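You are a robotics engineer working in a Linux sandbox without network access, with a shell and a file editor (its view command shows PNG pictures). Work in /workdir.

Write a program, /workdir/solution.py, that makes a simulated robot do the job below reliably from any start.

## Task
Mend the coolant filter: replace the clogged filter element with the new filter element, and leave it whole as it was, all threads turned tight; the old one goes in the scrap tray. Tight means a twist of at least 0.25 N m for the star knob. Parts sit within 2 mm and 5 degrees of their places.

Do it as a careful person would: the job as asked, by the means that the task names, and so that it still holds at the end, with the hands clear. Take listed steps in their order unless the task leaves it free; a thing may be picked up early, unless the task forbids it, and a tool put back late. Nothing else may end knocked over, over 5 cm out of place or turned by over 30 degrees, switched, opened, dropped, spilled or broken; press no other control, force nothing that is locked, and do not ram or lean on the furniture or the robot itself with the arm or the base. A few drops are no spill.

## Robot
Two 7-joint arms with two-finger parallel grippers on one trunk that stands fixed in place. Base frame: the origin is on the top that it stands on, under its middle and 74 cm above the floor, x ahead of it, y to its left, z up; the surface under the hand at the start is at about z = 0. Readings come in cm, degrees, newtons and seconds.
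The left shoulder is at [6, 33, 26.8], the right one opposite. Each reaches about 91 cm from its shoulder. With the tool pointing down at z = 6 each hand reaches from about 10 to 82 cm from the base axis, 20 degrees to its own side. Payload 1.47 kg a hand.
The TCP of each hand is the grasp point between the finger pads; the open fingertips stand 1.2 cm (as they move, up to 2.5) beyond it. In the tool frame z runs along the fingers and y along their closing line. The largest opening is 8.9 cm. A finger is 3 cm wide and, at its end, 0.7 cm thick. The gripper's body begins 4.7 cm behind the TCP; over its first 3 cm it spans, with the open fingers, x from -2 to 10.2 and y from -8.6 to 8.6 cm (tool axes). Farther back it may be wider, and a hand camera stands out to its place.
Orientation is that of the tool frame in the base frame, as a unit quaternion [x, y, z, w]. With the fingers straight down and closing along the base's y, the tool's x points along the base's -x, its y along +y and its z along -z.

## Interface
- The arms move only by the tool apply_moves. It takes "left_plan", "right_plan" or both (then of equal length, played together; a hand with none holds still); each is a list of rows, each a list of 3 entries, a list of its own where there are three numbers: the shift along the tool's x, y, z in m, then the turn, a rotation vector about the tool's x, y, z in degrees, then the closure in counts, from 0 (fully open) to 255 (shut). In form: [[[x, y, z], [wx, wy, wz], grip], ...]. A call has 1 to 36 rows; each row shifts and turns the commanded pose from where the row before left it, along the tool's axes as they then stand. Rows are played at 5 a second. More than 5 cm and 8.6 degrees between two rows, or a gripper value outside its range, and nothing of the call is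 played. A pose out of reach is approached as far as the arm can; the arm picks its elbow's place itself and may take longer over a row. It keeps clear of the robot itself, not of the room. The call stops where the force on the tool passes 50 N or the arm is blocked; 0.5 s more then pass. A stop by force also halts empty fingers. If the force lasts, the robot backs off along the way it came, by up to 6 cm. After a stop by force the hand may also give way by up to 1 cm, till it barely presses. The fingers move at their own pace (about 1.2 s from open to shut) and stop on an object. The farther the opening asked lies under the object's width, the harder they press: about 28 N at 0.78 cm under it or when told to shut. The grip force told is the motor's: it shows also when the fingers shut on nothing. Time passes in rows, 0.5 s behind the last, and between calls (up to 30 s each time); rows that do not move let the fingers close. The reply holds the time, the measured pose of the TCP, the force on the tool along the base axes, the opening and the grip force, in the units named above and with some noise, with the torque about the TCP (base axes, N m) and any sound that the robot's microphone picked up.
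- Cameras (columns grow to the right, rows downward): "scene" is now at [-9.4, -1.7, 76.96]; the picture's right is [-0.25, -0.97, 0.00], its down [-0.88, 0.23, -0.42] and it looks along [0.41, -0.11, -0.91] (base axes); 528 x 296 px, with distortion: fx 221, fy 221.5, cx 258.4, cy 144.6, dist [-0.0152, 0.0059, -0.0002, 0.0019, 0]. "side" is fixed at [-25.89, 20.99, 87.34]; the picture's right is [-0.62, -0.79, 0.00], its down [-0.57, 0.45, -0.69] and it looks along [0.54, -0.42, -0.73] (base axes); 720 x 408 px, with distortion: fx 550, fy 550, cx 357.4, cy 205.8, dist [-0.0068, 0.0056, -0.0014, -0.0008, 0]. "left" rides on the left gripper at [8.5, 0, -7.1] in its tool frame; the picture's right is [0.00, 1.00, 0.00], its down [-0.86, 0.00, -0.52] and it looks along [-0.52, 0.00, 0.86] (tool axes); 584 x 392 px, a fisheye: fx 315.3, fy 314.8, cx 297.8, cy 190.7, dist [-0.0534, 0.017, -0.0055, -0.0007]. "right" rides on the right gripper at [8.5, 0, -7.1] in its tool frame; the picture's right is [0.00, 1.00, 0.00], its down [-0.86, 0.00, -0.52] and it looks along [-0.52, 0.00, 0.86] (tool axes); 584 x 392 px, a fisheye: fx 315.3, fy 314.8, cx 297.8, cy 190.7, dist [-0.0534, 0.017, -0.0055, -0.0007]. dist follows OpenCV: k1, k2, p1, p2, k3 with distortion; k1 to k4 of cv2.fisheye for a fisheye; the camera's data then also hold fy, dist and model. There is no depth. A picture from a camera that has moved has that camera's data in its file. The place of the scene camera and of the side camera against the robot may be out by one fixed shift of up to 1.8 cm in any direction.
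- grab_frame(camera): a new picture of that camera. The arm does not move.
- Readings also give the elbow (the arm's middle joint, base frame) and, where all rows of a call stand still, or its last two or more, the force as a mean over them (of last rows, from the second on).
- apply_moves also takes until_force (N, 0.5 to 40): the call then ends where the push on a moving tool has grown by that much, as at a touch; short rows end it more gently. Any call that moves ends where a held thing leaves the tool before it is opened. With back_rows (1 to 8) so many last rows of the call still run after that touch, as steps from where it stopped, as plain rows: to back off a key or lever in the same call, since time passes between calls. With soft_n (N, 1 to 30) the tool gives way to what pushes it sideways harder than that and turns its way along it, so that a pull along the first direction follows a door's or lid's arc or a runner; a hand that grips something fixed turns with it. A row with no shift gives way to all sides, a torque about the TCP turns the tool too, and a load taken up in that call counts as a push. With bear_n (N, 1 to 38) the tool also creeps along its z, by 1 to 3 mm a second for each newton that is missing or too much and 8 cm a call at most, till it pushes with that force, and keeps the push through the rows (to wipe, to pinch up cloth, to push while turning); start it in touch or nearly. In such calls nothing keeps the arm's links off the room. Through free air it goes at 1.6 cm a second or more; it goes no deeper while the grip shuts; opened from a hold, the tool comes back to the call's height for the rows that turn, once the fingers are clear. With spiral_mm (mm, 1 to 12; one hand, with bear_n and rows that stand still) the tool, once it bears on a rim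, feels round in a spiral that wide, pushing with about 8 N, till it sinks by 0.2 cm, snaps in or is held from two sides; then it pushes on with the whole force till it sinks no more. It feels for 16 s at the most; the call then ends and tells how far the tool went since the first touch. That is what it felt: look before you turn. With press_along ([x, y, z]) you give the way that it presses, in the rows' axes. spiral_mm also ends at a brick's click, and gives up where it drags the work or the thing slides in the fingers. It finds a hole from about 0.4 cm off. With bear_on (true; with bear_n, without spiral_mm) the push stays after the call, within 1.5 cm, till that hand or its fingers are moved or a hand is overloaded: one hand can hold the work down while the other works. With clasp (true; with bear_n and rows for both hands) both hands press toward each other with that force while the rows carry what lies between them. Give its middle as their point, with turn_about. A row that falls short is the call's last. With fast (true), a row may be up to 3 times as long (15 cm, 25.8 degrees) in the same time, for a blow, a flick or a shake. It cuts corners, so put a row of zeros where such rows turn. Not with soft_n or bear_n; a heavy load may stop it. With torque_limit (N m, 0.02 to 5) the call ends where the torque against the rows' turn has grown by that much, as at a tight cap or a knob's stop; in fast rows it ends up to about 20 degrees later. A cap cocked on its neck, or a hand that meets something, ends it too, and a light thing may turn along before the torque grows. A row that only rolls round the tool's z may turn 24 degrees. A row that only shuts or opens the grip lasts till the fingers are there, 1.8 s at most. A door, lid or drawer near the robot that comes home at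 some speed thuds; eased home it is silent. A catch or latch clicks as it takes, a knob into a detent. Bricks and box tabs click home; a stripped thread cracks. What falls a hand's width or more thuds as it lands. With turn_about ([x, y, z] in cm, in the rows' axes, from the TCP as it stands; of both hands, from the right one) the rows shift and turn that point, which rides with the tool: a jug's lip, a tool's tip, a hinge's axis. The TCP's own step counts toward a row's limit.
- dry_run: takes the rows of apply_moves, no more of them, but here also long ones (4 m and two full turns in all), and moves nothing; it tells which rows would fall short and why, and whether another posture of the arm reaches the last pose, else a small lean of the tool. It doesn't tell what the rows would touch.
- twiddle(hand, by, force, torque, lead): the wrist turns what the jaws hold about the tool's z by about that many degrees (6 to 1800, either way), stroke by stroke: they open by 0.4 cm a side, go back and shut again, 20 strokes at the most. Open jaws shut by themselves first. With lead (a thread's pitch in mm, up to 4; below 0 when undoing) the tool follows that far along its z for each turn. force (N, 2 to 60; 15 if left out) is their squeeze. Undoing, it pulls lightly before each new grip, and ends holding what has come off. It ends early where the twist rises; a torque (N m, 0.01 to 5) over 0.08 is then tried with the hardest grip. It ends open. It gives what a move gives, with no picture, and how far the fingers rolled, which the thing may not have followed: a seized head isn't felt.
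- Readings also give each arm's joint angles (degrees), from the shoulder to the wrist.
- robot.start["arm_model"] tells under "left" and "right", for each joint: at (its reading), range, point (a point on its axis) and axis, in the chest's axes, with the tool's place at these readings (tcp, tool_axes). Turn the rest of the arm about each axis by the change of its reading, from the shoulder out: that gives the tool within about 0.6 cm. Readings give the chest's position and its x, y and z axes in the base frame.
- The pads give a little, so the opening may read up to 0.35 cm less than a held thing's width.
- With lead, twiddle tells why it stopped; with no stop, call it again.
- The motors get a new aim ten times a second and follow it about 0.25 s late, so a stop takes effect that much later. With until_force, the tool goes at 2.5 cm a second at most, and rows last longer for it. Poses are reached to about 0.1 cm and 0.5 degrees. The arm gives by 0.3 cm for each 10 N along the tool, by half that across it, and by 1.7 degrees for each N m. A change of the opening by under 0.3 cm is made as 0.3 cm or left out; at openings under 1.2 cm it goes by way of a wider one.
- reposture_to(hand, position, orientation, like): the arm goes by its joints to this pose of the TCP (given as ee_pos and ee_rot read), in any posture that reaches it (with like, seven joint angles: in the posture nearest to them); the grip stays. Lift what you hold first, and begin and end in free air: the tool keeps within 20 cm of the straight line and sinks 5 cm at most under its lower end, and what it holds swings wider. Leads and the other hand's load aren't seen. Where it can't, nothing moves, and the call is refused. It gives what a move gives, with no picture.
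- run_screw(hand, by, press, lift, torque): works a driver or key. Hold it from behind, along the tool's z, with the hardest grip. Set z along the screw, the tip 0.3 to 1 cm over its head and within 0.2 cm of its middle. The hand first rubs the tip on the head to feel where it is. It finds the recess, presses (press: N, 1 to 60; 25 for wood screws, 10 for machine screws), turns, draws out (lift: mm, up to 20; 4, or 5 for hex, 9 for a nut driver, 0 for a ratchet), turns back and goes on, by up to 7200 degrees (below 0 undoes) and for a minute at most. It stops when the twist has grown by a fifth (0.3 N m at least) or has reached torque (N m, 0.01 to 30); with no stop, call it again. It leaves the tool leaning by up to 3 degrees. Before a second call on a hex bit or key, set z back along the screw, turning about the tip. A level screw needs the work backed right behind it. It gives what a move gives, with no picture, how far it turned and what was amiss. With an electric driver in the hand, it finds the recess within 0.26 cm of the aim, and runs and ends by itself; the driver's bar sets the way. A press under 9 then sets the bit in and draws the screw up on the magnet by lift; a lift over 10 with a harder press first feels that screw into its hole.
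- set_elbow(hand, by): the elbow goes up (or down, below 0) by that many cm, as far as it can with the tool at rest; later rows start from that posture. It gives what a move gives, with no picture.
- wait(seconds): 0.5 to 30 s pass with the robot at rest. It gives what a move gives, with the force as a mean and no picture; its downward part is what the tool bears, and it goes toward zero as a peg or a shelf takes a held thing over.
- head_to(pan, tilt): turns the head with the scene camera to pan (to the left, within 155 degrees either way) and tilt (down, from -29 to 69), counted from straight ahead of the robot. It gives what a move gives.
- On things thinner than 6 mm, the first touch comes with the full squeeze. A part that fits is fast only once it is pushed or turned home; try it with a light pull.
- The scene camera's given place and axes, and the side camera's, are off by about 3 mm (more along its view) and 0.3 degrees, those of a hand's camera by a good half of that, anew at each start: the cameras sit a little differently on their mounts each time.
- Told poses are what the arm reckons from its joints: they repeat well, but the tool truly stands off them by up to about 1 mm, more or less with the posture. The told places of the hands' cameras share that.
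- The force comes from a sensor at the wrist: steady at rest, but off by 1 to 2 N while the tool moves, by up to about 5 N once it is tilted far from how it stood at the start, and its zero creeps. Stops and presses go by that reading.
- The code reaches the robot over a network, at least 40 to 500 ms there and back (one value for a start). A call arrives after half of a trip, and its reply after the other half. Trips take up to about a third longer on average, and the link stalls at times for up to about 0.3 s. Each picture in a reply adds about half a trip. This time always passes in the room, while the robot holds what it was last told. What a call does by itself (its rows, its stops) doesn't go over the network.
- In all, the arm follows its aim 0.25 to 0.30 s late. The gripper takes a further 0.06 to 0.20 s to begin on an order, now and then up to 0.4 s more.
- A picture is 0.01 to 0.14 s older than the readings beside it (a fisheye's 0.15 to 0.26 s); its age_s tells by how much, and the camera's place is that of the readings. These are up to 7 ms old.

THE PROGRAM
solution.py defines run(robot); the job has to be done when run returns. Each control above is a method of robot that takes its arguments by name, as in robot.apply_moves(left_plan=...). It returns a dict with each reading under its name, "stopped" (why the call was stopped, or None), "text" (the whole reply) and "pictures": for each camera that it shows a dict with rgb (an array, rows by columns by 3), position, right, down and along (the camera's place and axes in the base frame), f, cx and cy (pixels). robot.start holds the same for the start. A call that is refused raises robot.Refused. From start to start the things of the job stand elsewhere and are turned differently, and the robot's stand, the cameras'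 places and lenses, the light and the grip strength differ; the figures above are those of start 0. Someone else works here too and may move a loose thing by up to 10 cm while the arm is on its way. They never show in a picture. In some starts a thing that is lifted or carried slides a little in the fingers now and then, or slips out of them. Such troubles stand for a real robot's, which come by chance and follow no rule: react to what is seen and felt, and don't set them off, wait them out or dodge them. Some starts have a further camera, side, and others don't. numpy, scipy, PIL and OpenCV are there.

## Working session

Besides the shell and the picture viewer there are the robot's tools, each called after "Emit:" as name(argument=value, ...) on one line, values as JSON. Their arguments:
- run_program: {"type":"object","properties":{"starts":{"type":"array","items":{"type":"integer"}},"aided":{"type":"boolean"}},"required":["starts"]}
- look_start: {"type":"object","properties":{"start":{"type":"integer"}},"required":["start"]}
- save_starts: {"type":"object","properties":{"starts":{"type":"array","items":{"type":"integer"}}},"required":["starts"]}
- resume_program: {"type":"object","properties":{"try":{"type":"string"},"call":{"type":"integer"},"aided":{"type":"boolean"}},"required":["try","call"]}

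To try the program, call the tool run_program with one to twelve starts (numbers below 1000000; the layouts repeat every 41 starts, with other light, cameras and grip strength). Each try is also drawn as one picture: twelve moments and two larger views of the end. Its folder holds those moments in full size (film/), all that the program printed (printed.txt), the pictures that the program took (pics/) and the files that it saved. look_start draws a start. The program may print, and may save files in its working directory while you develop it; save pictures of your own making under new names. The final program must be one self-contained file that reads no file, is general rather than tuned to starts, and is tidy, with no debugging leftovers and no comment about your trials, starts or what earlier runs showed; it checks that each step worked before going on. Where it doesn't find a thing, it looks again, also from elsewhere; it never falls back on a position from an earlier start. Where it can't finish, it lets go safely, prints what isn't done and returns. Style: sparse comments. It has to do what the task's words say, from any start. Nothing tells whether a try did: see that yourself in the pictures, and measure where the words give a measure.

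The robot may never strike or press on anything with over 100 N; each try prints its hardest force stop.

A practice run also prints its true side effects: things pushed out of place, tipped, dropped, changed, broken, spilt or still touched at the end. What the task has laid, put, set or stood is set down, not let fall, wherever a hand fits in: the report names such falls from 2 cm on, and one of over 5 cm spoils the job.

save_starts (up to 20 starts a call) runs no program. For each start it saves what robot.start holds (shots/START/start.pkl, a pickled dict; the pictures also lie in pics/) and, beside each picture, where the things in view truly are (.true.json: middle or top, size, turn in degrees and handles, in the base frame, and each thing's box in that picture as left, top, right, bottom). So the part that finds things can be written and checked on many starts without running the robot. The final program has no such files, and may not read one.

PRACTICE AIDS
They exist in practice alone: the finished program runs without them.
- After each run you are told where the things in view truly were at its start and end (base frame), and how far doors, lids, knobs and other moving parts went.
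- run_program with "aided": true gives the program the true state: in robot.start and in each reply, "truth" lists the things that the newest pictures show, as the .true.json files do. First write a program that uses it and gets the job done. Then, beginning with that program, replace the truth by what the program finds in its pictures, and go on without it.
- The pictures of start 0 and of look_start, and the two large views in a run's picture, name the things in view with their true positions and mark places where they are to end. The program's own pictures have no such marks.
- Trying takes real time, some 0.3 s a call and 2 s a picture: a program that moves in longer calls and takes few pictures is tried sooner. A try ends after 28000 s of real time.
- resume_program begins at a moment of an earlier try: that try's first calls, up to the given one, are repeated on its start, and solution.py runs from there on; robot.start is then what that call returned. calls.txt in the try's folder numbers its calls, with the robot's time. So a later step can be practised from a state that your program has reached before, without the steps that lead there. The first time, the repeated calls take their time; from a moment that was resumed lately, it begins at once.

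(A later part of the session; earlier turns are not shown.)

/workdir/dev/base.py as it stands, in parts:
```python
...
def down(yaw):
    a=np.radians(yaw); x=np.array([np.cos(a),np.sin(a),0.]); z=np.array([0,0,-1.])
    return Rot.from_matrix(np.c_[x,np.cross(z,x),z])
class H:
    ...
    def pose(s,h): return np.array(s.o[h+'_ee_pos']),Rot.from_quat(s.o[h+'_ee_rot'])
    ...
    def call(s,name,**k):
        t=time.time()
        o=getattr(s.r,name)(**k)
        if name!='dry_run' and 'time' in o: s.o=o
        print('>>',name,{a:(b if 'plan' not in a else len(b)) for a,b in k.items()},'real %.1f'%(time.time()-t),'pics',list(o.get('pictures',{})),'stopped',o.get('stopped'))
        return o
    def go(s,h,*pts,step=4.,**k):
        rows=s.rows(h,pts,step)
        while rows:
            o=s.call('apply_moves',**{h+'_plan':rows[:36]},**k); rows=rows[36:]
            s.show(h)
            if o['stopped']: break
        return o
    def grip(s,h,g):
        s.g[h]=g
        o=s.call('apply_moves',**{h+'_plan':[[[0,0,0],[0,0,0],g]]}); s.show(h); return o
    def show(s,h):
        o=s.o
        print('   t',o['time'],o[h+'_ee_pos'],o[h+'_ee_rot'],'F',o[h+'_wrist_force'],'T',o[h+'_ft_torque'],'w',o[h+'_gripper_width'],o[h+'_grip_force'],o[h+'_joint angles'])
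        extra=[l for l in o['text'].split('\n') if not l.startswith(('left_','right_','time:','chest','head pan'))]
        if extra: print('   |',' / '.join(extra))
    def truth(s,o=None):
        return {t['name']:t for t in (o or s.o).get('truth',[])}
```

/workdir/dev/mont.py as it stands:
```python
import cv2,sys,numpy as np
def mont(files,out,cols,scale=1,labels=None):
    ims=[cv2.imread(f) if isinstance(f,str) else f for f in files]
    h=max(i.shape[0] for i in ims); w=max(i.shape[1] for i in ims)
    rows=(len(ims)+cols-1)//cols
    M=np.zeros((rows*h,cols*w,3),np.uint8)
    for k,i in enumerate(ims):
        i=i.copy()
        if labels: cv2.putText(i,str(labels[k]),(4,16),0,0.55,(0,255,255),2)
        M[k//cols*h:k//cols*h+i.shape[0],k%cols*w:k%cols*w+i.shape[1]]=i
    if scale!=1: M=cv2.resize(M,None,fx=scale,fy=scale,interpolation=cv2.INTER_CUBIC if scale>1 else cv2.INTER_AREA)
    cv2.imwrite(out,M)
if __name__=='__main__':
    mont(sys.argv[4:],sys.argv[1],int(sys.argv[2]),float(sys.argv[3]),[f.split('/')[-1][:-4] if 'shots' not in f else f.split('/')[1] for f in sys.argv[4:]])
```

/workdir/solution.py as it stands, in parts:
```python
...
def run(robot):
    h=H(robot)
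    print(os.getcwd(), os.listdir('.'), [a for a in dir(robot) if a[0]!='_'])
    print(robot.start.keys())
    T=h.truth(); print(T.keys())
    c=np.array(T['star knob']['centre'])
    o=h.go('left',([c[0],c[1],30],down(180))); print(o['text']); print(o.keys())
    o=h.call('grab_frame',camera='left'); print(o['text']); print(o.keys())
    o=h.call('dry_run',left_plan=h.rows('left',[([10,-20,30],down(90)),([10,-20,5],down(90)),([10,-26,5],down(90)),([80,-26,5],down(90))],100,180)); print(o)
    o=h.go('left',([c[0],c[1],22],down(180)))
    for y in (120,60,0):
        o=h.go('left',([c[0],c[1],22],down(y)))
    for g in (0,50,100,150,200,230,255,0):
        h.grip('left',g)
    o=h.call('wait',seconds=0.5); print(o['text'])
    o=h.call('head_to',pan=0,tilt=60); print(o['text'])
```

View /workdir/runs/003_start1/film.png

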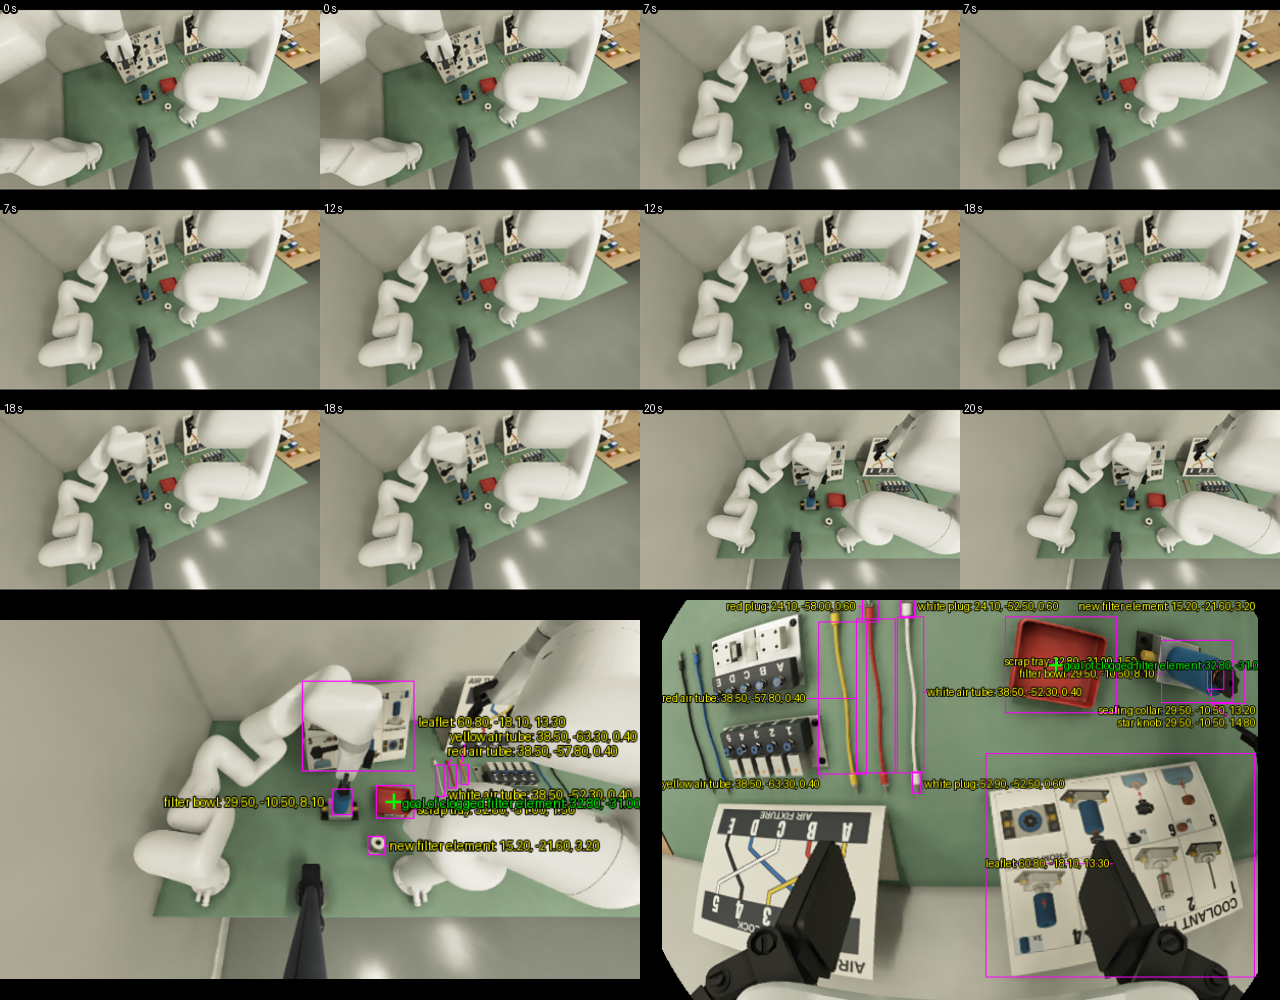

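```bash
cd /workdir; cat > dev/kin.py <<'E'
class Chain:
    def __init__(s,m,chest):
        s.q0=np.array(m['at']); s.P=np.array(m['point'])+chest; s.A=np.array(m['axis']); s.A/=np.linalg.norm(s.A,axis=1)[:,None]
        s.tcp=np.array(m['tcp'])+chest; s.R0=Rot.from_matrix(np.array(m['tool_axes']).T); s.rng=np.array(m['range'])
    def fk(s,q):
        R=Rot.identity(); t=np.zeros(3); P=[];A=[]
        for i in range(7):
            p=R.apply(s.P[i])+t; a=R.apply(s.A[i]); P.append(p);A.append(a)
            Q=Rot.from_rotvec(a*(q[i]-s.q0[i]),degrees=True)
            R=Q*R; t=Q.apply(t-p)+p
        return R.apply(s.tcp)+t,R*s.R0,np.array(P),np.array(A)
    def ik(s,p,R,q,free=(0,1,3,5,6)):
        q=np.array(q,float); free=list(free)
        for _ in range(100):
            c,C,P,A=s.fk(q)
            e=np.r_[p-c,30*(R*C.inv()).as_rotvec()]
            if np.linalg.norm(e)<0.05: break
            J=np.r_[np.cross(A,c-P).T,30*A.T][:,free]
            d=np.degrees(np.linalg.solve(J.T@J+np.eye(len(free)),J.T@e)); d*=min(1,15/np.abs(d).max())
            q[free]+=d
        return q,np.linalg.norm(e)
E
cat > dev/k1.py <<'E'
exec(open('dev/base.py').read()); exec(open('dev/kin.py').read())
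np.set_printoptions(precision=2,suppress=True,linewidth=160)
d=pickle.load(open('shots/1/start.pkl','rb'))
for h in ('left','right'):
    c=Chain(d['arm_model'][h],np.array(d['chest position']))
    p,R,P,A=c.fk(np.zeros(7)); print(h,p,R.as_matrix()); print(np.c_[P,A])
    sh=P[0]
    for z in (3,15,30,40):
      for r in (15,18,21,25,30,35,45,55,65,72):
        q,e=c.ik(np.array([6+r,sh[1],z]),down(0),[0,0,0,60,0,60,0])
        if h=='left':print(r,z,q,round(e,2),c.fk(q)[2][3])
for s in range(40):
    d=pickle.load(open(f'shots/{s}/start.pkl','rb')); print(s,d['left_joint angles'],d['left_elbow'],d['right_joint angles'],d['right_elbow'])
E
python3 dev/k1.py
```

```text
left [ -4.13  33.   115.04] [[-1.  0.  0.]
 [-0. -1. -0.]
 [ 0. -0.  1.]]
[[  5.97  33.    26.8    0.     0.    -1.  ]
 [  5.97  33.    26.8    0.     1.     0.  ]
 [  5.97  33.    56.11   0.    -0.    -1.  ]
 [ 11.21  33.    56.11   0.     1.     0.  ]
 [  3.47  32.99  90.36   0.     0.    -1.  ]
 [  3.47  32.99  90.36  -0.     1.     0.  ]
 [ -4.13  33.   100.06  -0.     0.    -1.  ]]
15 3 [  0.02 -57.81   0.   193.64   0.    44.16   0.02] 0.01 [-16.04  33.01  46.85]
18 3 [  0.01 -37.37   0.   186.91   0.    30.46   0.02] 0.0 [-7.65 33.   53.27]
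21 3 [  0.01 -25.85   0.   180.88   0.    24.97   0.02] 0.0 [-2.09 33.   55.46]
25 3 [  0.01 -15.38   0.   173.13   0.    22.24   0.02] 0.0 [ 3.25 33.   56.45]
30 3 [  0.01  -5.66   0.   163.5    0.    22.16   0.02] 0.0 [ 8.3  33.   56.48]
35 3 [  0.01   2.42   0.   153.72   0.    23.86   0.02] 0.01 [12.45 33.   55.86]
45 3 [  0.01  16.74   0.   132.98   0.    30.28   0.02] 0.0 [19.43 33.   53.35]
55 3 [  0.    31.13   0.   109.34   0.    39.52   0.01] 0.01 [25.61 33.   49.17]
65 3 [ 0.   48.62  0.   78.62  0.   52.76  0.01] 0.01 [31.43 33.   42.24]
72 3 [ 0.   71.52  0.   36.84  0.   71.62  0.01] 0.01 [35.43 33.   31.11]
15 15 [  0.02 -78.36   0.   178.13   0.    80.23   0.03] 0.0 [-21.67  33.01  37.85]
18 15 [  0.02 -65.39   0.   174.84   0.    70.55   0.02] 0.0 [-18.49  33.01  43.77]
21 15 [  0.01 -54.01   0.   170.92   0.    63.09   0.02] 0.0 [-14.66  33.01  48.26]
25 15 [  0.01 -41.17   0.   165.     0.    56.17   0.02] 0.0 [-9.37 33.   52.31]
30 15 [  0.01 -27.91   0.   156.88   0.    51.03   0.02] 0.04 [-3.11 33.   55.15]
35 15 [  0.01 -16.85   0.   147.97   0.    48.88   0.02] 0.0 [ 2.49 33.   56.37]
45 15 [  0.01   2.01   0.   128.25   0.    49.74   0.01] 0.01 [12.24 33.   55.9 ]
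55 15 [  0.    19.58   0.   104.87   0.    55.54   0.01] 0.03 [20.73 33.   52.65]
65 15 [ 0.   39.88  0.   73.14  0.   66.96  0.01] 0.05 [28.78 33.   45.93]
72 15 [ 0.   73.03  0.   14.64  0.   91.96  0.01] 0.8 [35.53 33.   30.34]
15 30 [  0.02 -68.82   0.   150.9    0.    97.92   0.03] 0.0 [-19.46  33.01  42.28]
18 30 [  0.02 -61.95   0.   149.06   0.    92.89   0.03] 0.0 [-17.43  33.01  45.21]
21 30 [  0.02 -55.09   0.   146.67   0.    88.42   0.02] 0.0 [-15.06  33.01  47.87]
25 30 [  0.01 -46.13   0.   142.69   0.    83.44   0.02] 0.0 [-11.52  33.    50.89]
30 30 [  0.01 -35.36   0.   136.57   0.    78.79   0.02] 0.0 [-6.71 33.   53.73]
35 30 [  0.01 -25.11   0.   129.33   0.    75.78   0.02] 0.02 [-1.72 33.   55.56]
45 30 [  0.01  -5.62   0.   111.3    0.    74.31   0.01] 0.0 [ 8.32 33.   56.48]
55 30 [ 0.   14.28  0.   87.21  0.   78.51  0.01] 0.0 [18.28 33.   53.91]
65 30 [ 0.   42.66  0.   43.76  0.   93.58  0.01] 0.01 [29.68 33.   44.8 ]
72 30 [ 0.   50.92  0.   33.01  0.   93.93  0.01] 4.59 [32.02 33.   41.2 ]
15 40 [  0.03 -59.24   0.   130.43   0.   108.81   0.03] 0.0 [-16.53  33.01  46.29]
18 40 [  0.02 -54.     0.   128.9    0.   105.11   0.03] 0.0 [-14.66  33.01  48.27]
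21 40 [  0.02 -48.64   0.   126.87   0.   101.77   0.02] 0.0 [-12.56  33.01  50.1 ]
25 40 [  0.01 -41.36   0.   123.41   0.    97.95   0.02] 0.0 [-9.46 33.   52.26]
30 40 [  0.01 -32.18   0.   117.92   0.    94.26   0.02] 0.01 [-5.2 33.  54.4]
35 40 [  0.01 -22.89   0.   111.07   0.    91.82   0.01] 0.0 [-0.6  33.   55.84]
45 40 [ 0.01 -3.83  0.   92.98  0.   90.84  0.01] 0.03 [ 9.25 33.   56.39]
55 40 [ 0.   18.55  0.   64.67  0.   96.76  0.01] 0.03 [20.27 33.   52.91]
65 40 [  0.    48.04   0.    19.67   0.   110.67   0.01] 3.55 [31.27 33.   42.49]
72 40 [  0.    49.91   0.    21.32   0.   103.18   0.01] 8.23 [31.77 33.   41.66]
right [ -4.13 -33.   115.03] [[-1. -0.  0.]
 [ 0. -1. -0.]
 [ 0. -0.  1.]]
[[  5.97 -33.    26.8    0.     0.     1.  ]
 [  5.97 -33.    26.8    0.     1.     0.  ]
 [  5.97 -33.    56.11  -0.    -0.     1.  ]
 [ 11.22 -33.01  56.1    0.     1.     0.  ]
 [  3.46 -33.    90.36   0.    -0.     1.  ]
 [  3.46 -33.    90.36   0.     1.     0.  ]
 [ -4.13 -33.   100.05   0.    -0.     1.  ]]
0 [30.8, 9.9, 10.5, 86.2, -1.8, 84.0, -138.7] [14.2, 27.0, 54.81] [76.4, -43.0, -51.8, 116.2, -32.5, 93.2, -148.5] [5.9, -51.09, 50.42]
1 [46.0, -5.3, 8.4, 100.2, 0.8, 85.2, -125.8] [7.2, 30.7, 56.5] [-55.6, -33.0, 22.9, 115.5, 12.3, 95.2, 145.1] [0.99, -22.0, 53.99]
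2 [-85.0, -14.7, -3.2, 109.4, -0.8, 85.2, 92.0] [5.5, 30.7, 56.49] [44.7, 4.5, 4.6, 93.6, -0.4, 82.0, -130.7] [11.02, -27.39, 55.6]
3 [47.6, 8.6, 4.0, 86.0, -0.5, 85.4, -128.3] [12.19, 25.7, 54.99] [-67.0, -19.9, 32.4, 108.7, 10.5, 88.4, 143.6] [6.28, -26.5, 55.9]
4 [49.2, 7.0, 1.4, 88.8, -0.2, 84.2, -129.4] [11.6, 26.3, 55.21] [-75.2, -22.6, 47.4, 113.1, 16.6, 82.9, 147.8] [7.7, -24.3, 55.2]
5 [41.8, 2.0, 5.9, 100.2, -0.2, 77.9, -132.3] [10.3, 28.4, 55.91] [-52.5, -44.9, 23.8, 122.1, 16.8, 99.9, 147.7] [-2.81, -17.98, 50.9]
6 [45.0, 4.1, 1.9, 80.3, -0.1, 95.6, -133.2] [11.09, 27.69, 55.7] [-62.1, -28.8, 25.0, 116.2, 11.8, 90.3, 140.3] [3.3, -23.19, 54.8]
7 [42.1, 1.3, 3.7, 86.6, -0.1, 92.2, -134.3] [10.19, 28.8, 56.0] [-64.0, -27.1, 36.1, 117.4, 15.7, 85.2, 147.7] [4.59, -23.0, 54.78]
8 [27.7, -3.3, 14.2, 89.8, 0.8, 93.4, -138.1] [8.38, 30.31, 56.31] [-86.9, -16.7, 50.0, 93.2, 12.8, 97.6, 143.6] [9.69, -27.59, 55.8]
9 [42.0, 4.0, 7.0, 97.9, -0.4, 78.2, -130.9] [10.99, 27.69, 55.69] [-51.8, -35.8, 14.4, 121.6, 8.3, 93.2, 140.5] [-1.02, -21.99, 53.5]
10 [41.5, 1.0, 4.1, 87.0, -0.1, 92.0, -134.4] [10.09, 28.92, 55.98] [-60.7, -28.5, 22.0, 109.0, 10.4, 97.5, 140.2] [2.99, -23.61, 54.91]
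11 [45.8, -5.9, 8.1, 100.2, 0.8, 85.6, -126.1] [7.0, 31.0, 56.5] [-54.5, -31.1, 22.5, 111.9, 11.5, 97.0, 146.5] [1.3, -22.89, 54.41]
12 [28.9, 9.3, 11.9, 86.1, -1.9, 84.8, -139.1] [14.0, 27.29, 54.9] [-51.1, -24.7, 11.9, 122.4, 5.0, 81.9, 139.0] [2.09, -26.4, 55.59]
13 [48.5, -3.8, 6.4, 93.7, 0.4, 90.1, -125.2] [7.68, 30.18, 56.4] [52.5, -51.2, -29.7, 128.8, -22.9, 97.7, -150.4] [-4.1, -50.39, 48.7]
14 [51.6, -19.0, -13.9, 112.8, -4.5, 85.7, -141.2] [3.99, 37.51, 56.19] [63.7, -37.0, -25.5, 123.7, -15.0, 90.5, -137.3] [1.89, -46.4, 53.08]
15 [39.0, 2.2, 8.3, 91.0, -0.3, 86.8, -132.6] [10.41, 28.38, 55.89] [-63.4, -28.4, 32.6, 105.9, 15.0, 98.5, 148.2] [4.01, -22.7, 54.71]
16 [45.9, -6.9, 7.6, 101.5, 0.8, 85.4, -126.8] [6.68, 31.3, 56.48] [-63.6, -26.6, 25.4, 112.3, 11.3, 92.2, 140.0] [4.09, -24.01, 55.11]
17 [48.8, -4.0, 4.5, 86.5, 0.3, 97.5, -126.7] [7.8, 30.32, 56.4] [-58.5, -33.5, 26.3, 111.8, 14.3, 98.6, 146.1] [1.58, -21.32, 53.8]
18 [-87.1, -15.2, -1.5, 114.1, -0.4, 81.0, 91.5] [5.69, 30.4, 56.51] [35.8, 12.4, 6.6, 80.4, -1.4, 87.3, -137.7] [14.9, -25.89, 54.29]
19 [36.9, -14.5, 0.0, 109.9, 0.0, 84.5, -143.1] [4.21, 34.32, 56.51] [63.7, -47.0, -22.2, 114.9, -16.9, 109.1, -137.5] [-0.23, -50.08, 50.41]
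20 [50.2, 0.5, 6.6, 84.7, -0.1, 94.8, -123.1] [8.99, 28.41, 56.09] [-42.9, -40.4, 12.1, 123.1, 7.8, 96.6, 147.3] [-4.31, -21.9, 52.4]
21 [41.5, 1.4, 4.4, 87.0, -0.1, 91.7, -134.1] [10.19, 28.8, 56.0] [65.9, -51.4, -34.5, 124.7, -26.8, 100.1, -142.4] [0.5, -52.6, 48.5]
22 [34.0, 0.5, 10.3, 82.4, -0.1, 97.0, -135.8] [10.02, 29.21, 56.11] [-53.6, -33.2, 28.8, 111.3, 15.5, 98.3, 153.4] [0.82, -21.7, 53.8]
23 [26.1, 4.3, 10.8, 93.0, -0.8, 82.9, -143.0] [12.11, 28.91, 55.59] [71.6, -55.4, -35.4, 122.9, -29.5, 104.8, -138.6] [2.0, -54.49, 46.98]
24 [43.4, -4.1, 11.6, 97.8, 0.8, 86.2, -125.1] [7.51, 30.08, 56.4] [-54.5, -23.2, 13.8, 111.6, 5.4, 91.1, 138.4] [3.02, -26.68, 55.71]
25 [40.0, -10.9, -2.2, 95.5, -0.5, 95.4, -142.2] [5.81, 33.38, 56.59] [61.1, -40.1, -22.6, 117.5, -14.6, 100.0, -139.2] [0.41, -47.23, 52.29]
26 [41.3, -16.9, 5.9, 111.2, 1.7, 85.5, -133.1] [2.99, 34.91, 56.38] [75.7, -52.0, -35.8, 116.3, -28.9, 107.5, -137.6] [3.91, -53.62, 48.21]
27 [30.1, 10.2, 11.6, 86.0, -2.1, 83.9, -138.3] [14.39, 26.89, 54.72] [62.3, -53.3, -33.4, 127.4, -26.6, 99.7, -144.0] [-1.19, -52.78, 47.81]
28 [21.3, 7.1, 17.6, 83.2, -2.1, 90.0, -141.2] [13.4, 28.4, 55.3] [-52.0, -43.4, 29.5, 126.5, 19.7, 92.9, 151.2] [-2.31, -18.19, 51.21]
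29 [46.6, 6.6, 4.3, 94.6, -0.5, 78.8, -129.1] [11.6, 26.49, 55.29] [70.7, -56.6, -31.8, 117.3, -28.3, 112.0, -139.7] [1.31, -54.71, 46.63]
30 [49.8, -2.6, 5.3, 88.9, 0.2, 93.6, -124.9] [8.21, 29.7, 56.3] [-51.2, -41.9, 21.1, 113.6, 14.4, 105.8, 148.9] [-2.51, -19.39, 51.91]
31 [-52.2, -21.0, 12.7, 102.5, 4.6, 98.1, 140.3] [3.39, 27.8, 55.99] [62.7, -56.0, -33.4, 128.1, -27.7, 101.5, -143.5] [-1.5, -53.69, 46.78]
32 [44.1, 7.9, 7.8, 89.2, -1.1, 82.9, -128.1] [12.08, 26.11, 55.11] [-52.4, -35.1, 24.7, 126.7, 14.0, 86.0, 147.2] [-0.21, -21.41, 53.51]
33 [34.1, -6.7, 7.6, 109.8, 0.9, 76.9, -138.7] [7.08, 31.51, 56.48] [77.8, -48.7, -35.6, 109.9, -27.9, 110.5, -138.0] [4.89, -52.4, 49.4]
34 [41.9, 3.4, 5.0, 82.3, -0.4, 94.2, -132.9] [10.9, 27.99, 55.69] [-71.4, -22.9, 36.7, 98.6, 13.6, 99.8, 145.4] [6.58, -24.92, 55.38]
35 [31.8, 10.5, 9.9, 85.9, -1.8, 83.8, -138.3] [14.41, 26.8, 54.69] [71.8, -52.8, -37.7, 125.6, -29.7, 99.4, -138.5] [2.48, -53.8, 47.8]
36 [40.4, -7.5, 1.1, 110.7, 0.1, 76.8, -138.6] [6.99, 32.0, 56.49] [-48.3, -43.7, 21.3, 125.1, 14.8, 96.4, 149.3] [-3.71, -19.2, 51.38]
37 [44.3, 2.1, 3.5, 100.0, -0.2, 77.9, -132.3] [10.29, 28.43, 55.9] [-56.8, -35.4, 27.1, 116.1, 15.4, 96.1, 147.5] [0.78, -20.71, 53.41]
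38 [35.6, 2.0, 10.2, 83.0, -0.4, 95.0, -134.3] [10.5, 28.6, 55.89] [70.3, -55.4, -36.8, 127.1, -30.1, 100.6, -138.8] [1.61, -54.51, 46.92]
39 [33.2, 12.0, 9.5, 81.1, -2.1, 87.1, -137.5] [14.89, 26.2, 54.37] [-54.4, -42.8, 28.2, 125.2, 18.8, 93.8, 148.3] [-1.61, -18.09, 51.42]
```

```bash
cd /workdir; cat > dev/cam.py <<'E'
class Cam:
    def __init__(s,p):
        s.rgb=p['rgb']; s.c=np.array(p['position'],float); s.R=np.array([p['right'],p['down'],p['along']],float)
        s.f=np.array([p['f'],p.get('fy',p['f'])]); s.pp=np.array([p['cx'],p['cy']]); s.d=np.array(p.get('dist',np.zeros(5)),float); s.fish=p.get('model')=='fisheye'
    def project(s,X):
        v=(np.asarray(X,float)-s.c)@s.R.T; d=s.d
        if s.fish:
            r=np.maximum(np.hypot(v[...,0],v[...,1]),1e-9); t=np.arctan2(r,v[...,2]); t2=t*t
            u=v[...,:2]*(t*(1+t2*(d[0]+t2*(d[1]+t2*(d[2]+t2*d[3]))))/r)[...,None]
            u[t>1.3]=1e3
        else:
            z=np.maximum(v[...,2],1e-3); x=v[...,0]/z; y=v[...,1]/z; r2=x*x+y*y; k=1+r2*(d[0]+r2*(d[1]+r2*d[4]))
            u=np.stack([x*k+2*d[2]*x*y+d[3]*(r2+2*x*x),y*k+d[2]*(r2+2*y*y)+2*d[3]*x*y],-1)
            u[r2>3]=1e3
        return u*s.f+s.pp
    def sample(s,X):
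        u=s.project(X).astype(np.float32)
        return cv2.remap(s.rgb,u[...,0],u[...,1],cv2.INTER_LINEAR)
def loadcam(f):
    p=json.load(open(f+'.json')); p['rgb']=cv2.imread(f+'.png')[...,::-1].copy(); return Cam(p)
E
cat > dev/k2.py <<'E'
exec(open('dev/base.py').read()); exec(open('dev/cam.py').read())
import sys; sys.path.insert(0,'dev'); from mont import mont
xs=np.arange(100,-30,-0.3); ys=np.arange(115,-100,-0.3)
X=np.stack([*np.meshgrid(xs,ys,indexing='ij'),np.zeros((len(xs),len(ys)))],-1)
ims=[];L=[]
for s in (0,1,3,5,31,22):
    for n in ('scene',):
        c=loadcam(f'shots/{s}/pics/000_{n}'); im=c.sample(X)[...,::-1].copy()
        for x in range(-20,100,20): cv2.line(im,(0,int((100-x)/.3)),(999,int((100-x)/.3)),(255,255,0),1); cv2.putText(im,str(x),(0,int((100-x)/.3)),0,.4,(0,0,255))
        for y in range(-80,115,20): cv2.line(im,(int((115-y)/.3),0),(int((115-y)/.3),999),(255,255,0),1); cv2.putText(im,str(y),(int((115-y)/.3),30),0,.4,(0,0,255))
        ims.append(im);L.append(s)
mont(ims,'v/a.png',2,1,L)
E
python3 dev/k2.py
```

```text
(no output)
```

View /workdir/v/a.png

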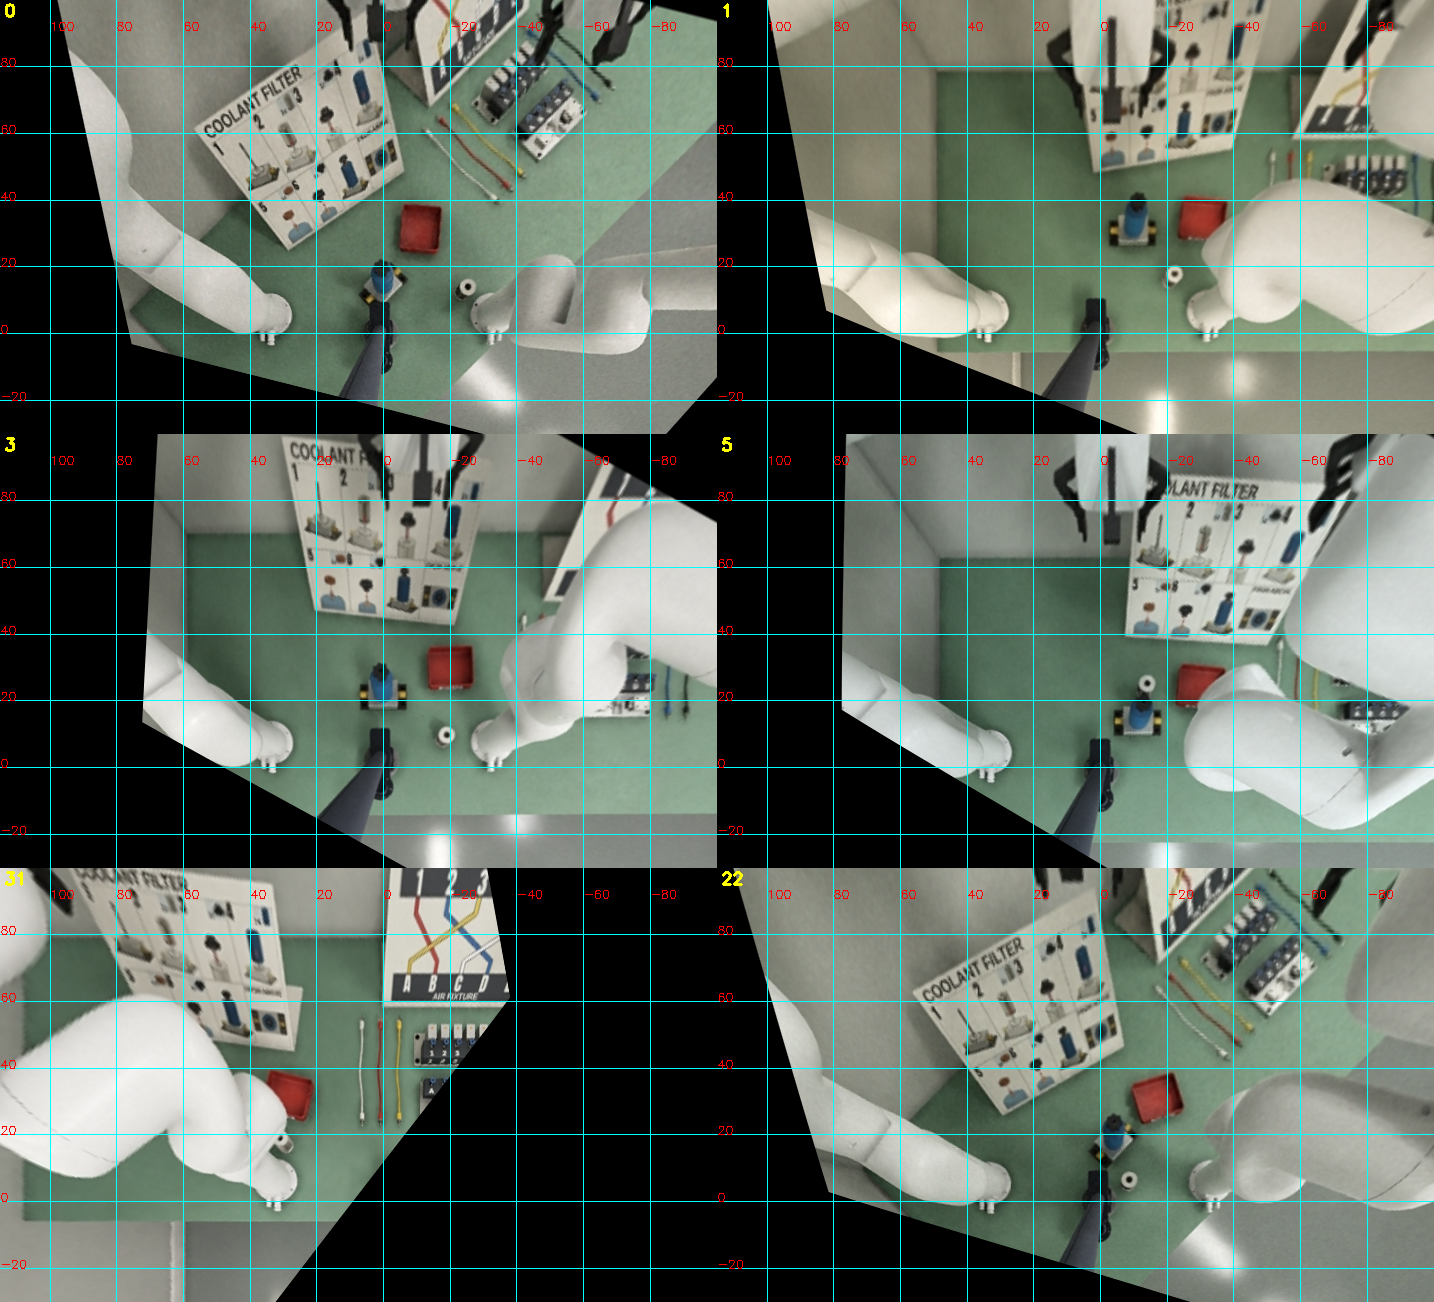

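```bash
cd /workdir; cat >> dev/base.py <<'E'
def planar(h,p,yaw):
    sy=33. if h=='left' else -33.; sg=-1 if h=='left' else 1
    d=np.array([p[0]-6,p[1]-sy]); az=np.degrees(np.arctan2(d[1],d[0])); r=np.linalg.norm(d)-7.6; z=p[2]+24.7-26.8
    a=np.hypot(5.25,29.3); b=np.hypot(7.75,34.25); D=np.hypot(r,z)
    A=np.degrees(np.arccos((a*a+D*D-b*b)/(2*a*D))); E=np.degrees(np.arccos((a*a+b*b-D*D)/(2*a*b)))
    j2=np.degrees(np.arctan2(r,z))-A-np.degrees(np.arctan2(5.25,29.3))
    j4=180-E+np.degrees(np.arctan2(5.25,29.3)+np.arctan2(7.75,34.25))
    return [float(v) for v in (sg*az,j2,0,j4,0,180-j2-j4,-sg*((yaw-az+180)%360-180))]
def repost(s,h,p,yaw):
    o=s.call('reposture_to',hand=h,position=[float(v) for v in p],orientation=down(yaw).as_quat().tolist(),like=planar(h,p,yaw)); s.show(h)
def pic(s,cam='left',names=('star knob','sealing collar','filter bowl','filter element','cap','rod','plate','hold')):
    o=s.call('grab_frame',camera=cam)
    for t in o.get('truth',[]):
        if not any(k in t['name'] for k in ('plug','tube','leaflet','scrap')): print('      ',t)
    return o
H.repost=repost; H.pic=pic
E
cat > dev/t1.py <<'E'
def run(robot):
    h=H(robot)
    T=h.truth()
    c=np.array(T['star knob']['centre']); x,y=c[:2]
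    h.repost('right',[22,-78,40],-70)
    h.repost('left',[x,y,30],-60)
    h.pic()
    h.go('left',([x,y,21],down(-60)))
    h.pic()
    h.g['left']=90
    h.go('left',([x,y,16.6],down(-60)))
    h.pic()
    h.grip('left',160)
    h.pic()
    h.grip('left',110)
    o=h.call('twiddle',hand='left',by=-720,lead=-1.25,force=30); h.show('left')
    h.pic()
    o=h.call('twiddle',hand='left',by=-1800,lead=-1.25,force=30); h.show('left')
    h.pic()
E
cat dev/base.py dev/t1.py > solution.py; python3 -c "
exec(open('dev/base.py').read()); print(planar('left',[51,33,30],0),planar('right',[22,-78,40],-60))"
```

```text
[-0.0, -5.670931938076082, 0.0, 111.31893772099167, 0.0, 74.35199421708441, 0.0] [-70.42687416958981, 1.7820366229932585, 0.0, 86.49306859663022, 0.0, 91.72489478037653, -10.426874169589809]
```

Emit:
run_program(starts=[1], aided=true)

```text
start 1: the program ran to its end; ended at 151 s after 14 calls; force stops 0; side effects: none; picture: runs/004_start1/film.png
truly, at the start (base frame, cm): new filter element middle [15.2, -21.6, 3.2], turned -31.0 degrees; filter bowl middle [29.5, -10.5, 8.1], turned -90.0 degrees; sealing collar middle [29.5, -10.5, 13.2], turned -90.0 degrees; star knob middle [29.5, -10.5, 14.8], turned -90.0 degrees; filter scrap top [32.8, -31.0, 0.4], turned -97.0 degrees; white air tube middle [38.5, -52.3, 0.4]; scrap tray middle [32.8, -31.0, 1.5], turned -97.0 degrees; white plug middle [24.1, -52.5, 0.6], turned -90.0 degrees; red air tube middle [38.5, -57.8, 0.4]; leaflet middle [60.8, -18.1, 13.3], turned -80.0 degrees; red plug middle [24.1, -58.0, 0.6], turned -90.0 degrees; white plug middle [52.9, -52.5, 0.6], turned -90.0 degrees; yellow air tube middle [38.5, -63.3, 0.4]
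truly, at the end (base frame, cm): new filter element middle [15.2, -21.6, 3.2], turned -31.0 degrees; filter bowl middle [29.5, -10.5, 8.1], turned -90.0 degrees; sealing collar middle [29.5, -10.5, 13.2], turned -90.0 degrees; star knob middle [29.5, -10.5, 15.4], turned 65.0 degrees; filter scrap top [32.8, -31.0, 0.4], turned -97.0 degrees; scrap tray middle [32.8, -31.0, 1.5], turned -97.0 degrees; leaflet middle [60.8, -18.1, 13.3], turned -80.0 degrees; yellow plug middle [24.1, -63.5, 0.6], turned -90.0 degrees; red plug middle [24.1, -58.0, 0.6], turned -90.0 degrees
'size': [5.8, 5.8, 9.4], 'yaw': -90.0, 'tilt': 0, 'foot_top_z': [3.4, 12.8]}
       {'name': 'sealing collar', 'centre': [29.5, -10.5, 13.2], 'size': [2.4, 2.4, 0.8], 'yaw': -90.0, 'tilt': 0, 'foot_top_z': [12.8, 13.6]}
       {'name': 'star knob', 'centre': [29.5, -10.5, 14.8], 'size': [3.9, 3.8, 2.5], 'yaw': -90.0, 'tilt': 0, 'foot_top_z': [13.6, 16.1]}
>> apply_moves {'left_plan': 1} real 1.6 pics [] stopped None
   t 12.5 [29.45, -10.5, 16.6] [0.867, -0.498, 0.002, 0.001] F [-0.1, 0.1, -0.2] T [-0.01, -0.02, 0.0] w 5.05 0.1 [46.8, 8.7, 15.4, 117.5, -2.8, 54.0, 4.1]
   | left joints allow a turn about the tool's z of: [180.0, -170.0]
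>> twiddle {'hand': 'left', 'by': -720, 'lead': -1.25, 'force': 30} real 86.0 pics [] stopped None
   t 79.0 [29.39, -10.43, 16.86] [0.867, -0.498, 0.01, -0.002] F [0.0, 0.0, -0.1] T [0.0, 0.0, 0.01] w 5.71 0.1 [37.3, 8.3, 25.6, 118.2, -5.5, 53.5, 6.2]
   | fingers rolled: -720.0 / strokes: 6
>> grab_frame {'camera': 'left'} real 2.3 pics ['left'] stopped None
       {'name': 'new filter element', 'centre': [15.2, -21.6, 3.2], 'size': [4.4, 4.4, 6.4], 'yaw': -31.0, 'tilt': 0, 'foot_top_z': [0.0, 6.4]}
       {'name': 'filter bowl', 'centre': [29.5, -10.5, 8.1], 'size': [5.8, 5.8, 9.4], 'yaw': -90.0, 'tilt': 0, 'foot_top_z': [3.4, 12.8]}
       {'name': 'sealing collar', 'centre': [29.5, -10.5, 13.2], 'size': [2.4, 2.4, 0.8], 'yaw': -90.0, 'tilt': 0, 'foot_top_z': [12.8, 13.6]}
       {'name': 'star knob', 'centre': [29.5, -10.5, 15.1], 'size': [3.9, 3.8, 2.5], 'yaw': -88.0, 'tilt': 0, 'foot_top_z': [13.8, 16.3]}
>> twiddle {'hand': 'left', 'by': -1800, 'lead': -1.25, 'force': 30} real 86.4 pics [] stopped None
   t 150.8 [29.38, -10.42, 17.15] [0.7, 0.714, 0.003, 0.004] F [0.1, -0.2, -0.2] T [0.03, 0.01, 0.01] w 5.68 0.1 [44.4, 8.0, 18.1, 117.4, -3.5, 54.6, 155.4]
   | fingers rolled: -870.0 / strokes: 6
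>> grab_frame {'camera': 'left'} real 2.8 pics ['left'] stopped None
       {'name': 'new filter element', 'centre': [15.2, -21.6, 3.2], 'size': [4.4, 4.4, 6.4], 'yaw': -31.0, 'tilt': 0, 'foot_top_z': [0.0, 6.4]}
       {'name': 'filter bowl', 'centre': [29.5, -10.5, 8.1], 'size': [5.8, 5.8, 9.4], 'yaw': -90.0, 'tilt': 0, 'foot_top_z': [3.4, 12.8]}
       {'name': 'sealing collar', 'centre': [29.5, -10.5, 13.2], 'size': [2.4, 2.4, 0.8], 'yaw': -90.0, 'tilt': 0, 'foot_top_z': [12.8, 13.6]}
       {'name': 'star knob', 'centre': [29.5, -10.5, 15.4], 'size': [3.9, 3.8, 2.5], 'yaw': 65.0, 'tilt': 0, 'foot_top_z': [14.2, 16.7]}
```

```bash
cd /workdir; grep -v "^       {" runs/004_start1/printed.txt; ls runs/004_start1/pics; python3 dev/mont.py v/a.png 3 1.1 $(ls runs/004_start1/pics/*_left.png | tail -n +2)
```

```text
>> reposture_to {'hand': 'right', 'position': [22.0, -78.0, 40.0], 'orientation': [0.8191520442889919, -0.573576436351046, 0.0, -0.0], 'like': [-70.42687416958981, 1.7820366229932585, 0.0, 86.49306859663022, 0.0, 91.72489478037653, -0.4268741695898086]} real 4.1 pics [] stopped None
   t 3.7 [22.0, -78.01, 40.01] [0.818, -0.575, 0.002, -0.001] F [0.2, 0.0, 0.3] T [-0.01, 0.03, 0.0] w 8.88 0.1 [-66.6, 1.7, -4.0, 86.6, 0.3, 91.6, -0.4]
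>> reposture_to {'hand': 'left', 'position': [29.5, -10.5, 30.0], 'orientation': [0.8660254037844387, -0.5, 0.0, -0.0], 'like': [61.62075691389205, 2.9343137584304184, 0.0, 101.59908538261149, 0.0, 75.46660085895809, 1.620756913892052]} real 3.4 pics [] stopped None
   t 6.9 [29.45, -10.54, 29.96] [0.866, -0.501, 0.0, -0.002] F [-0.3, 0.1, 0.1] T [-0.01, -0.04, 0.0] w 8.88 0.0 [47.1, 3.2, 15.1, 101.5, -1.0, 75.6, 2.3]
>> grab_frame {'camera': 'left'} real 2.8 pics ['left'] stopped None
>> apply_moves {'left_plan': 3} real 1.5 pics [] stopped None
   t 8.2 [29.54, -10.51, 21.06] [0.865, -0.502, -0.002, 0.001] F [-0.1, 0.3, -0.1] T [-0.05, -0.02, 0.0] w 8.88 0.1 [46.7, 5.9, 15.4, 113.1, -1.5, 61.3, 2.5]
   | left joints allow a turn about the tool's z of: [180.0, -170.0]
>> grab_frame {'camera': 'left'} real 1.9 pics ['left'] stopped None
>> apply_moves {'left_plan': 2} real 1.6 pics [] stopped None
   t 9.2 [29.53, -10.49, 16.62] [0.868, -0.497, 0.002, 0.0] F [0.1, 0.1, 0.1] T [-0.01, 0.02, 0.0] w 5.81 0.2 [46.8, 8.7, 15.4, 117.4, -2.9, 54.1, 4.1]
   | left joints allow a turn about the tool's z of: [180.0, -170.0]
>> grab_frame {'camera': 'left'} real 1.9 pics ['left'] stopped None
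>> apply_moves {'left_plan': 1} real 3.5 pics [] stopped None
   t 11.2 [29.45, -10.5, 16.61] [0.867, -0.498, 0.002, 0.001] F [-0.2, 0.0, 0.0] T [-0.01, 0.0, 0.0] w 3.83 16.1 [46.8, 8.6, 15.4, 117.5, -2.8, 54.1, 4.1]
   | left joints allow a turn about the tool's z of: [180.0, -170.0]
>> grab_frame {'camera': 'left'} real 2.0 pics ['left'] stopped None
>> apply_moves {'left_plan': 1} real 1.6 pics [] stopped None
   t 12.5 [29.45, -10.5, 16.6] [0.867, -0.498, 0.002, 0.001] F [-0.1, 0.1, -0.2] T [-0.01, -0.02, 0.0] w 5.05 0.1 [46.8, 8.7, 15.4, 117.5, -2.8, 54.0, 4.1]
   | left joints allow a turn about the tool's z of: [180.0, -170.0]
>> twiddle {'hand': 'left', 'by': -720, 'lead': -1.25, 'force': 30} real 86.0 pics [] stopped None
   t 79.0 [29.39, -10.43, 16.86] [0.867, -0.498, 0.01, -0.002] F [0.0, 0.0, -0.1] T [0.0, 0.0, 0.01] w 5.71 0.1 [37.3, 8.3, 25.6, 118.2, -5.5, 53.5, 6.2]
   | fingers rolled: -720.0 / strokes: 6
>> grab_frame {'camera': 'left'} real 2.3 pics ['left'] stopped None
>> twiddle {'hand': 'left', 'by': -1800, 'lead': -1.25, 'force': 30} real 86.4 pics [] stopped None
   t 150.8 [29.38, -10.42, 17.15] [0.7, 0.714, 0.003, 0.004] F [0.1, -0.2, -0.2] T [0.03, 0.01, 0.01] w 5.68 0.1 [44.4, 8.0, 18.1, 117.4, -3.5, 54.6, 155.4]
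   | fingers rolled: -870.0 / strokes: 6
>> grab_frame {'camera': 'left'} real 2.8 pics ['left'] stopped None
000_left.json
000_left.png
000_right.json
000_right.png
000_scene.json
000_scene.png
000_side.json
000_side.png
004_left.json
004_left.png
006_left.json
006_left.png
008_left.json
008_left.png
010_left.json
010_left.png
015_left.json
015_left.png
018_left.json
018_left.png
```

View /workdir/v/a.png

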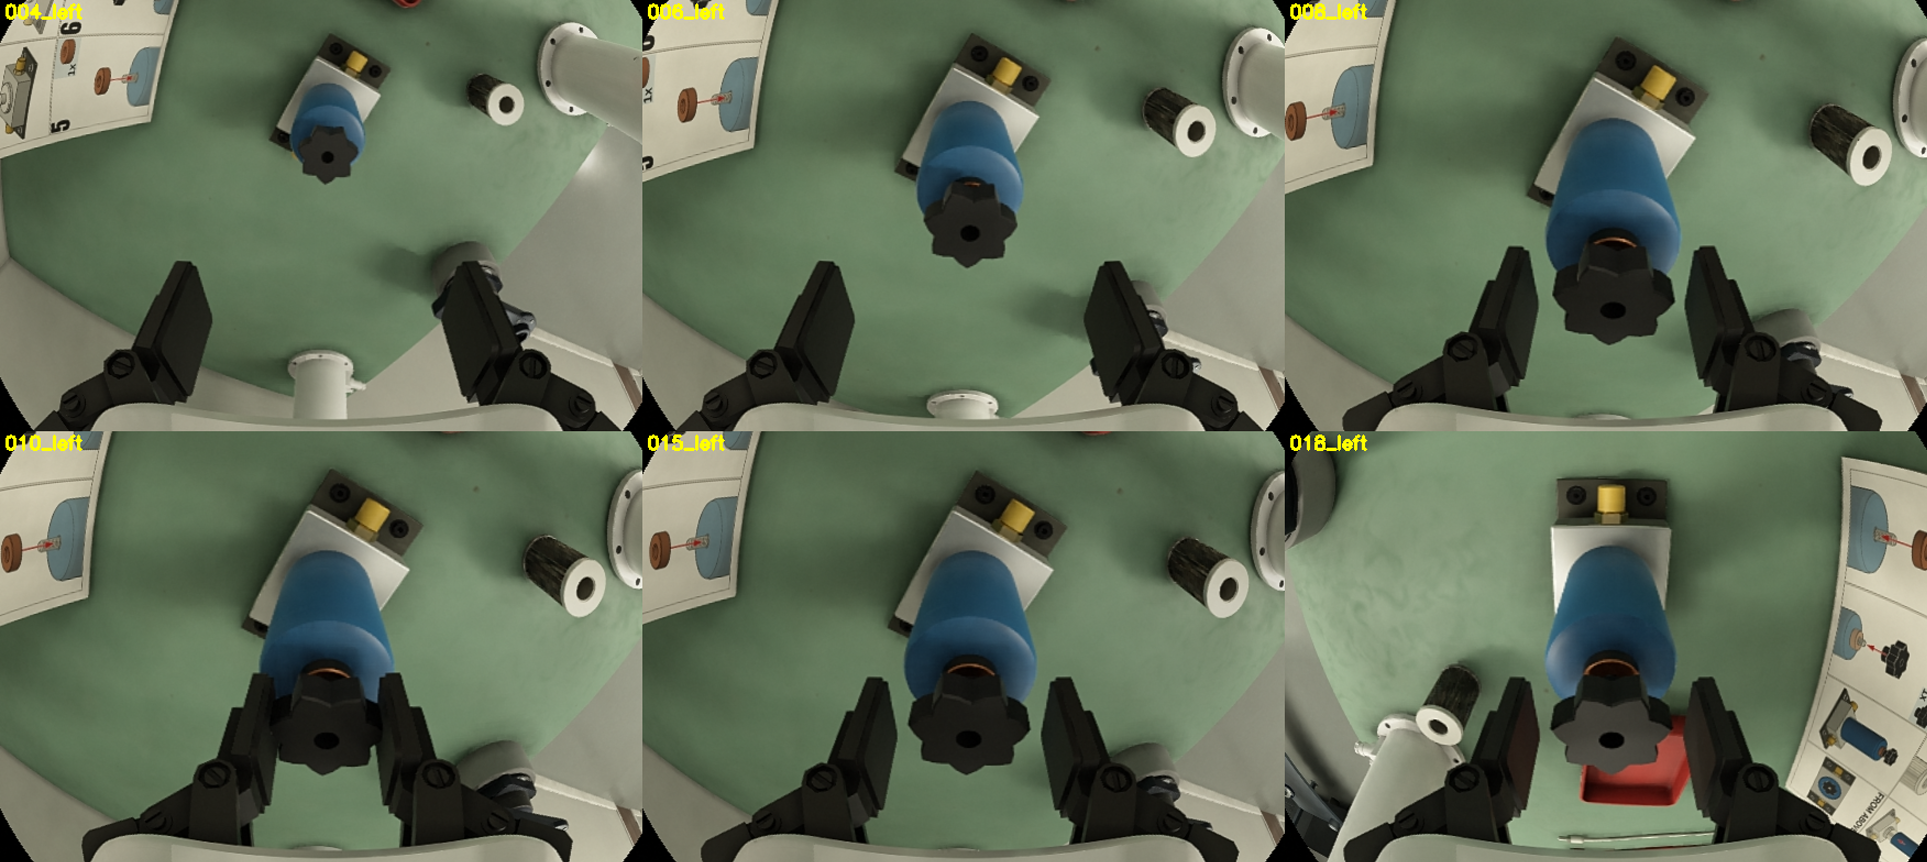

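```bash
cd /workdir; cat > dev/t1.py <<'E'
Z=[0,0,0]
def run(robot):
    h=H(robot)
    def call(rows,**k):
        o=h.call('apply_moves',left_plan=rows,**k); h.show('left'); return o
    S=360/7*5; n=11
    for k in range(4):
        call([[Z,[0,0,S/n],105]]*n+[[Z,Z,105]]*1+[[Z,Z,255]]*3)
        call([[[0,0,-0.00125*S/360/n],[0,0,-S/n],255]]*n)
        call([[Z,Z,255]]*2)
        o=call([[[0,0,-0.002],Z,255]]+[[Z,Z,255]]*2)
        f=o['left_mean force'][2]
        h.pic()
        if f>-2.5: break
        call([[[0,0,0.002],Z,255]]+[[Z,Z,255]]*1+[[Z,Z,105]]*3)
    h.g['left']=255
    if f>-2.5:
        p,R=h.pose('left')
        h.go('left',(p+[0,0,3],None),until_force=8)
        h.pic()
        h.go('left',(p+[0,0,8],None))
        h.pic()
E
cat dev/base.py dev/t1.py > solution.py
```

```text
(no output)
```

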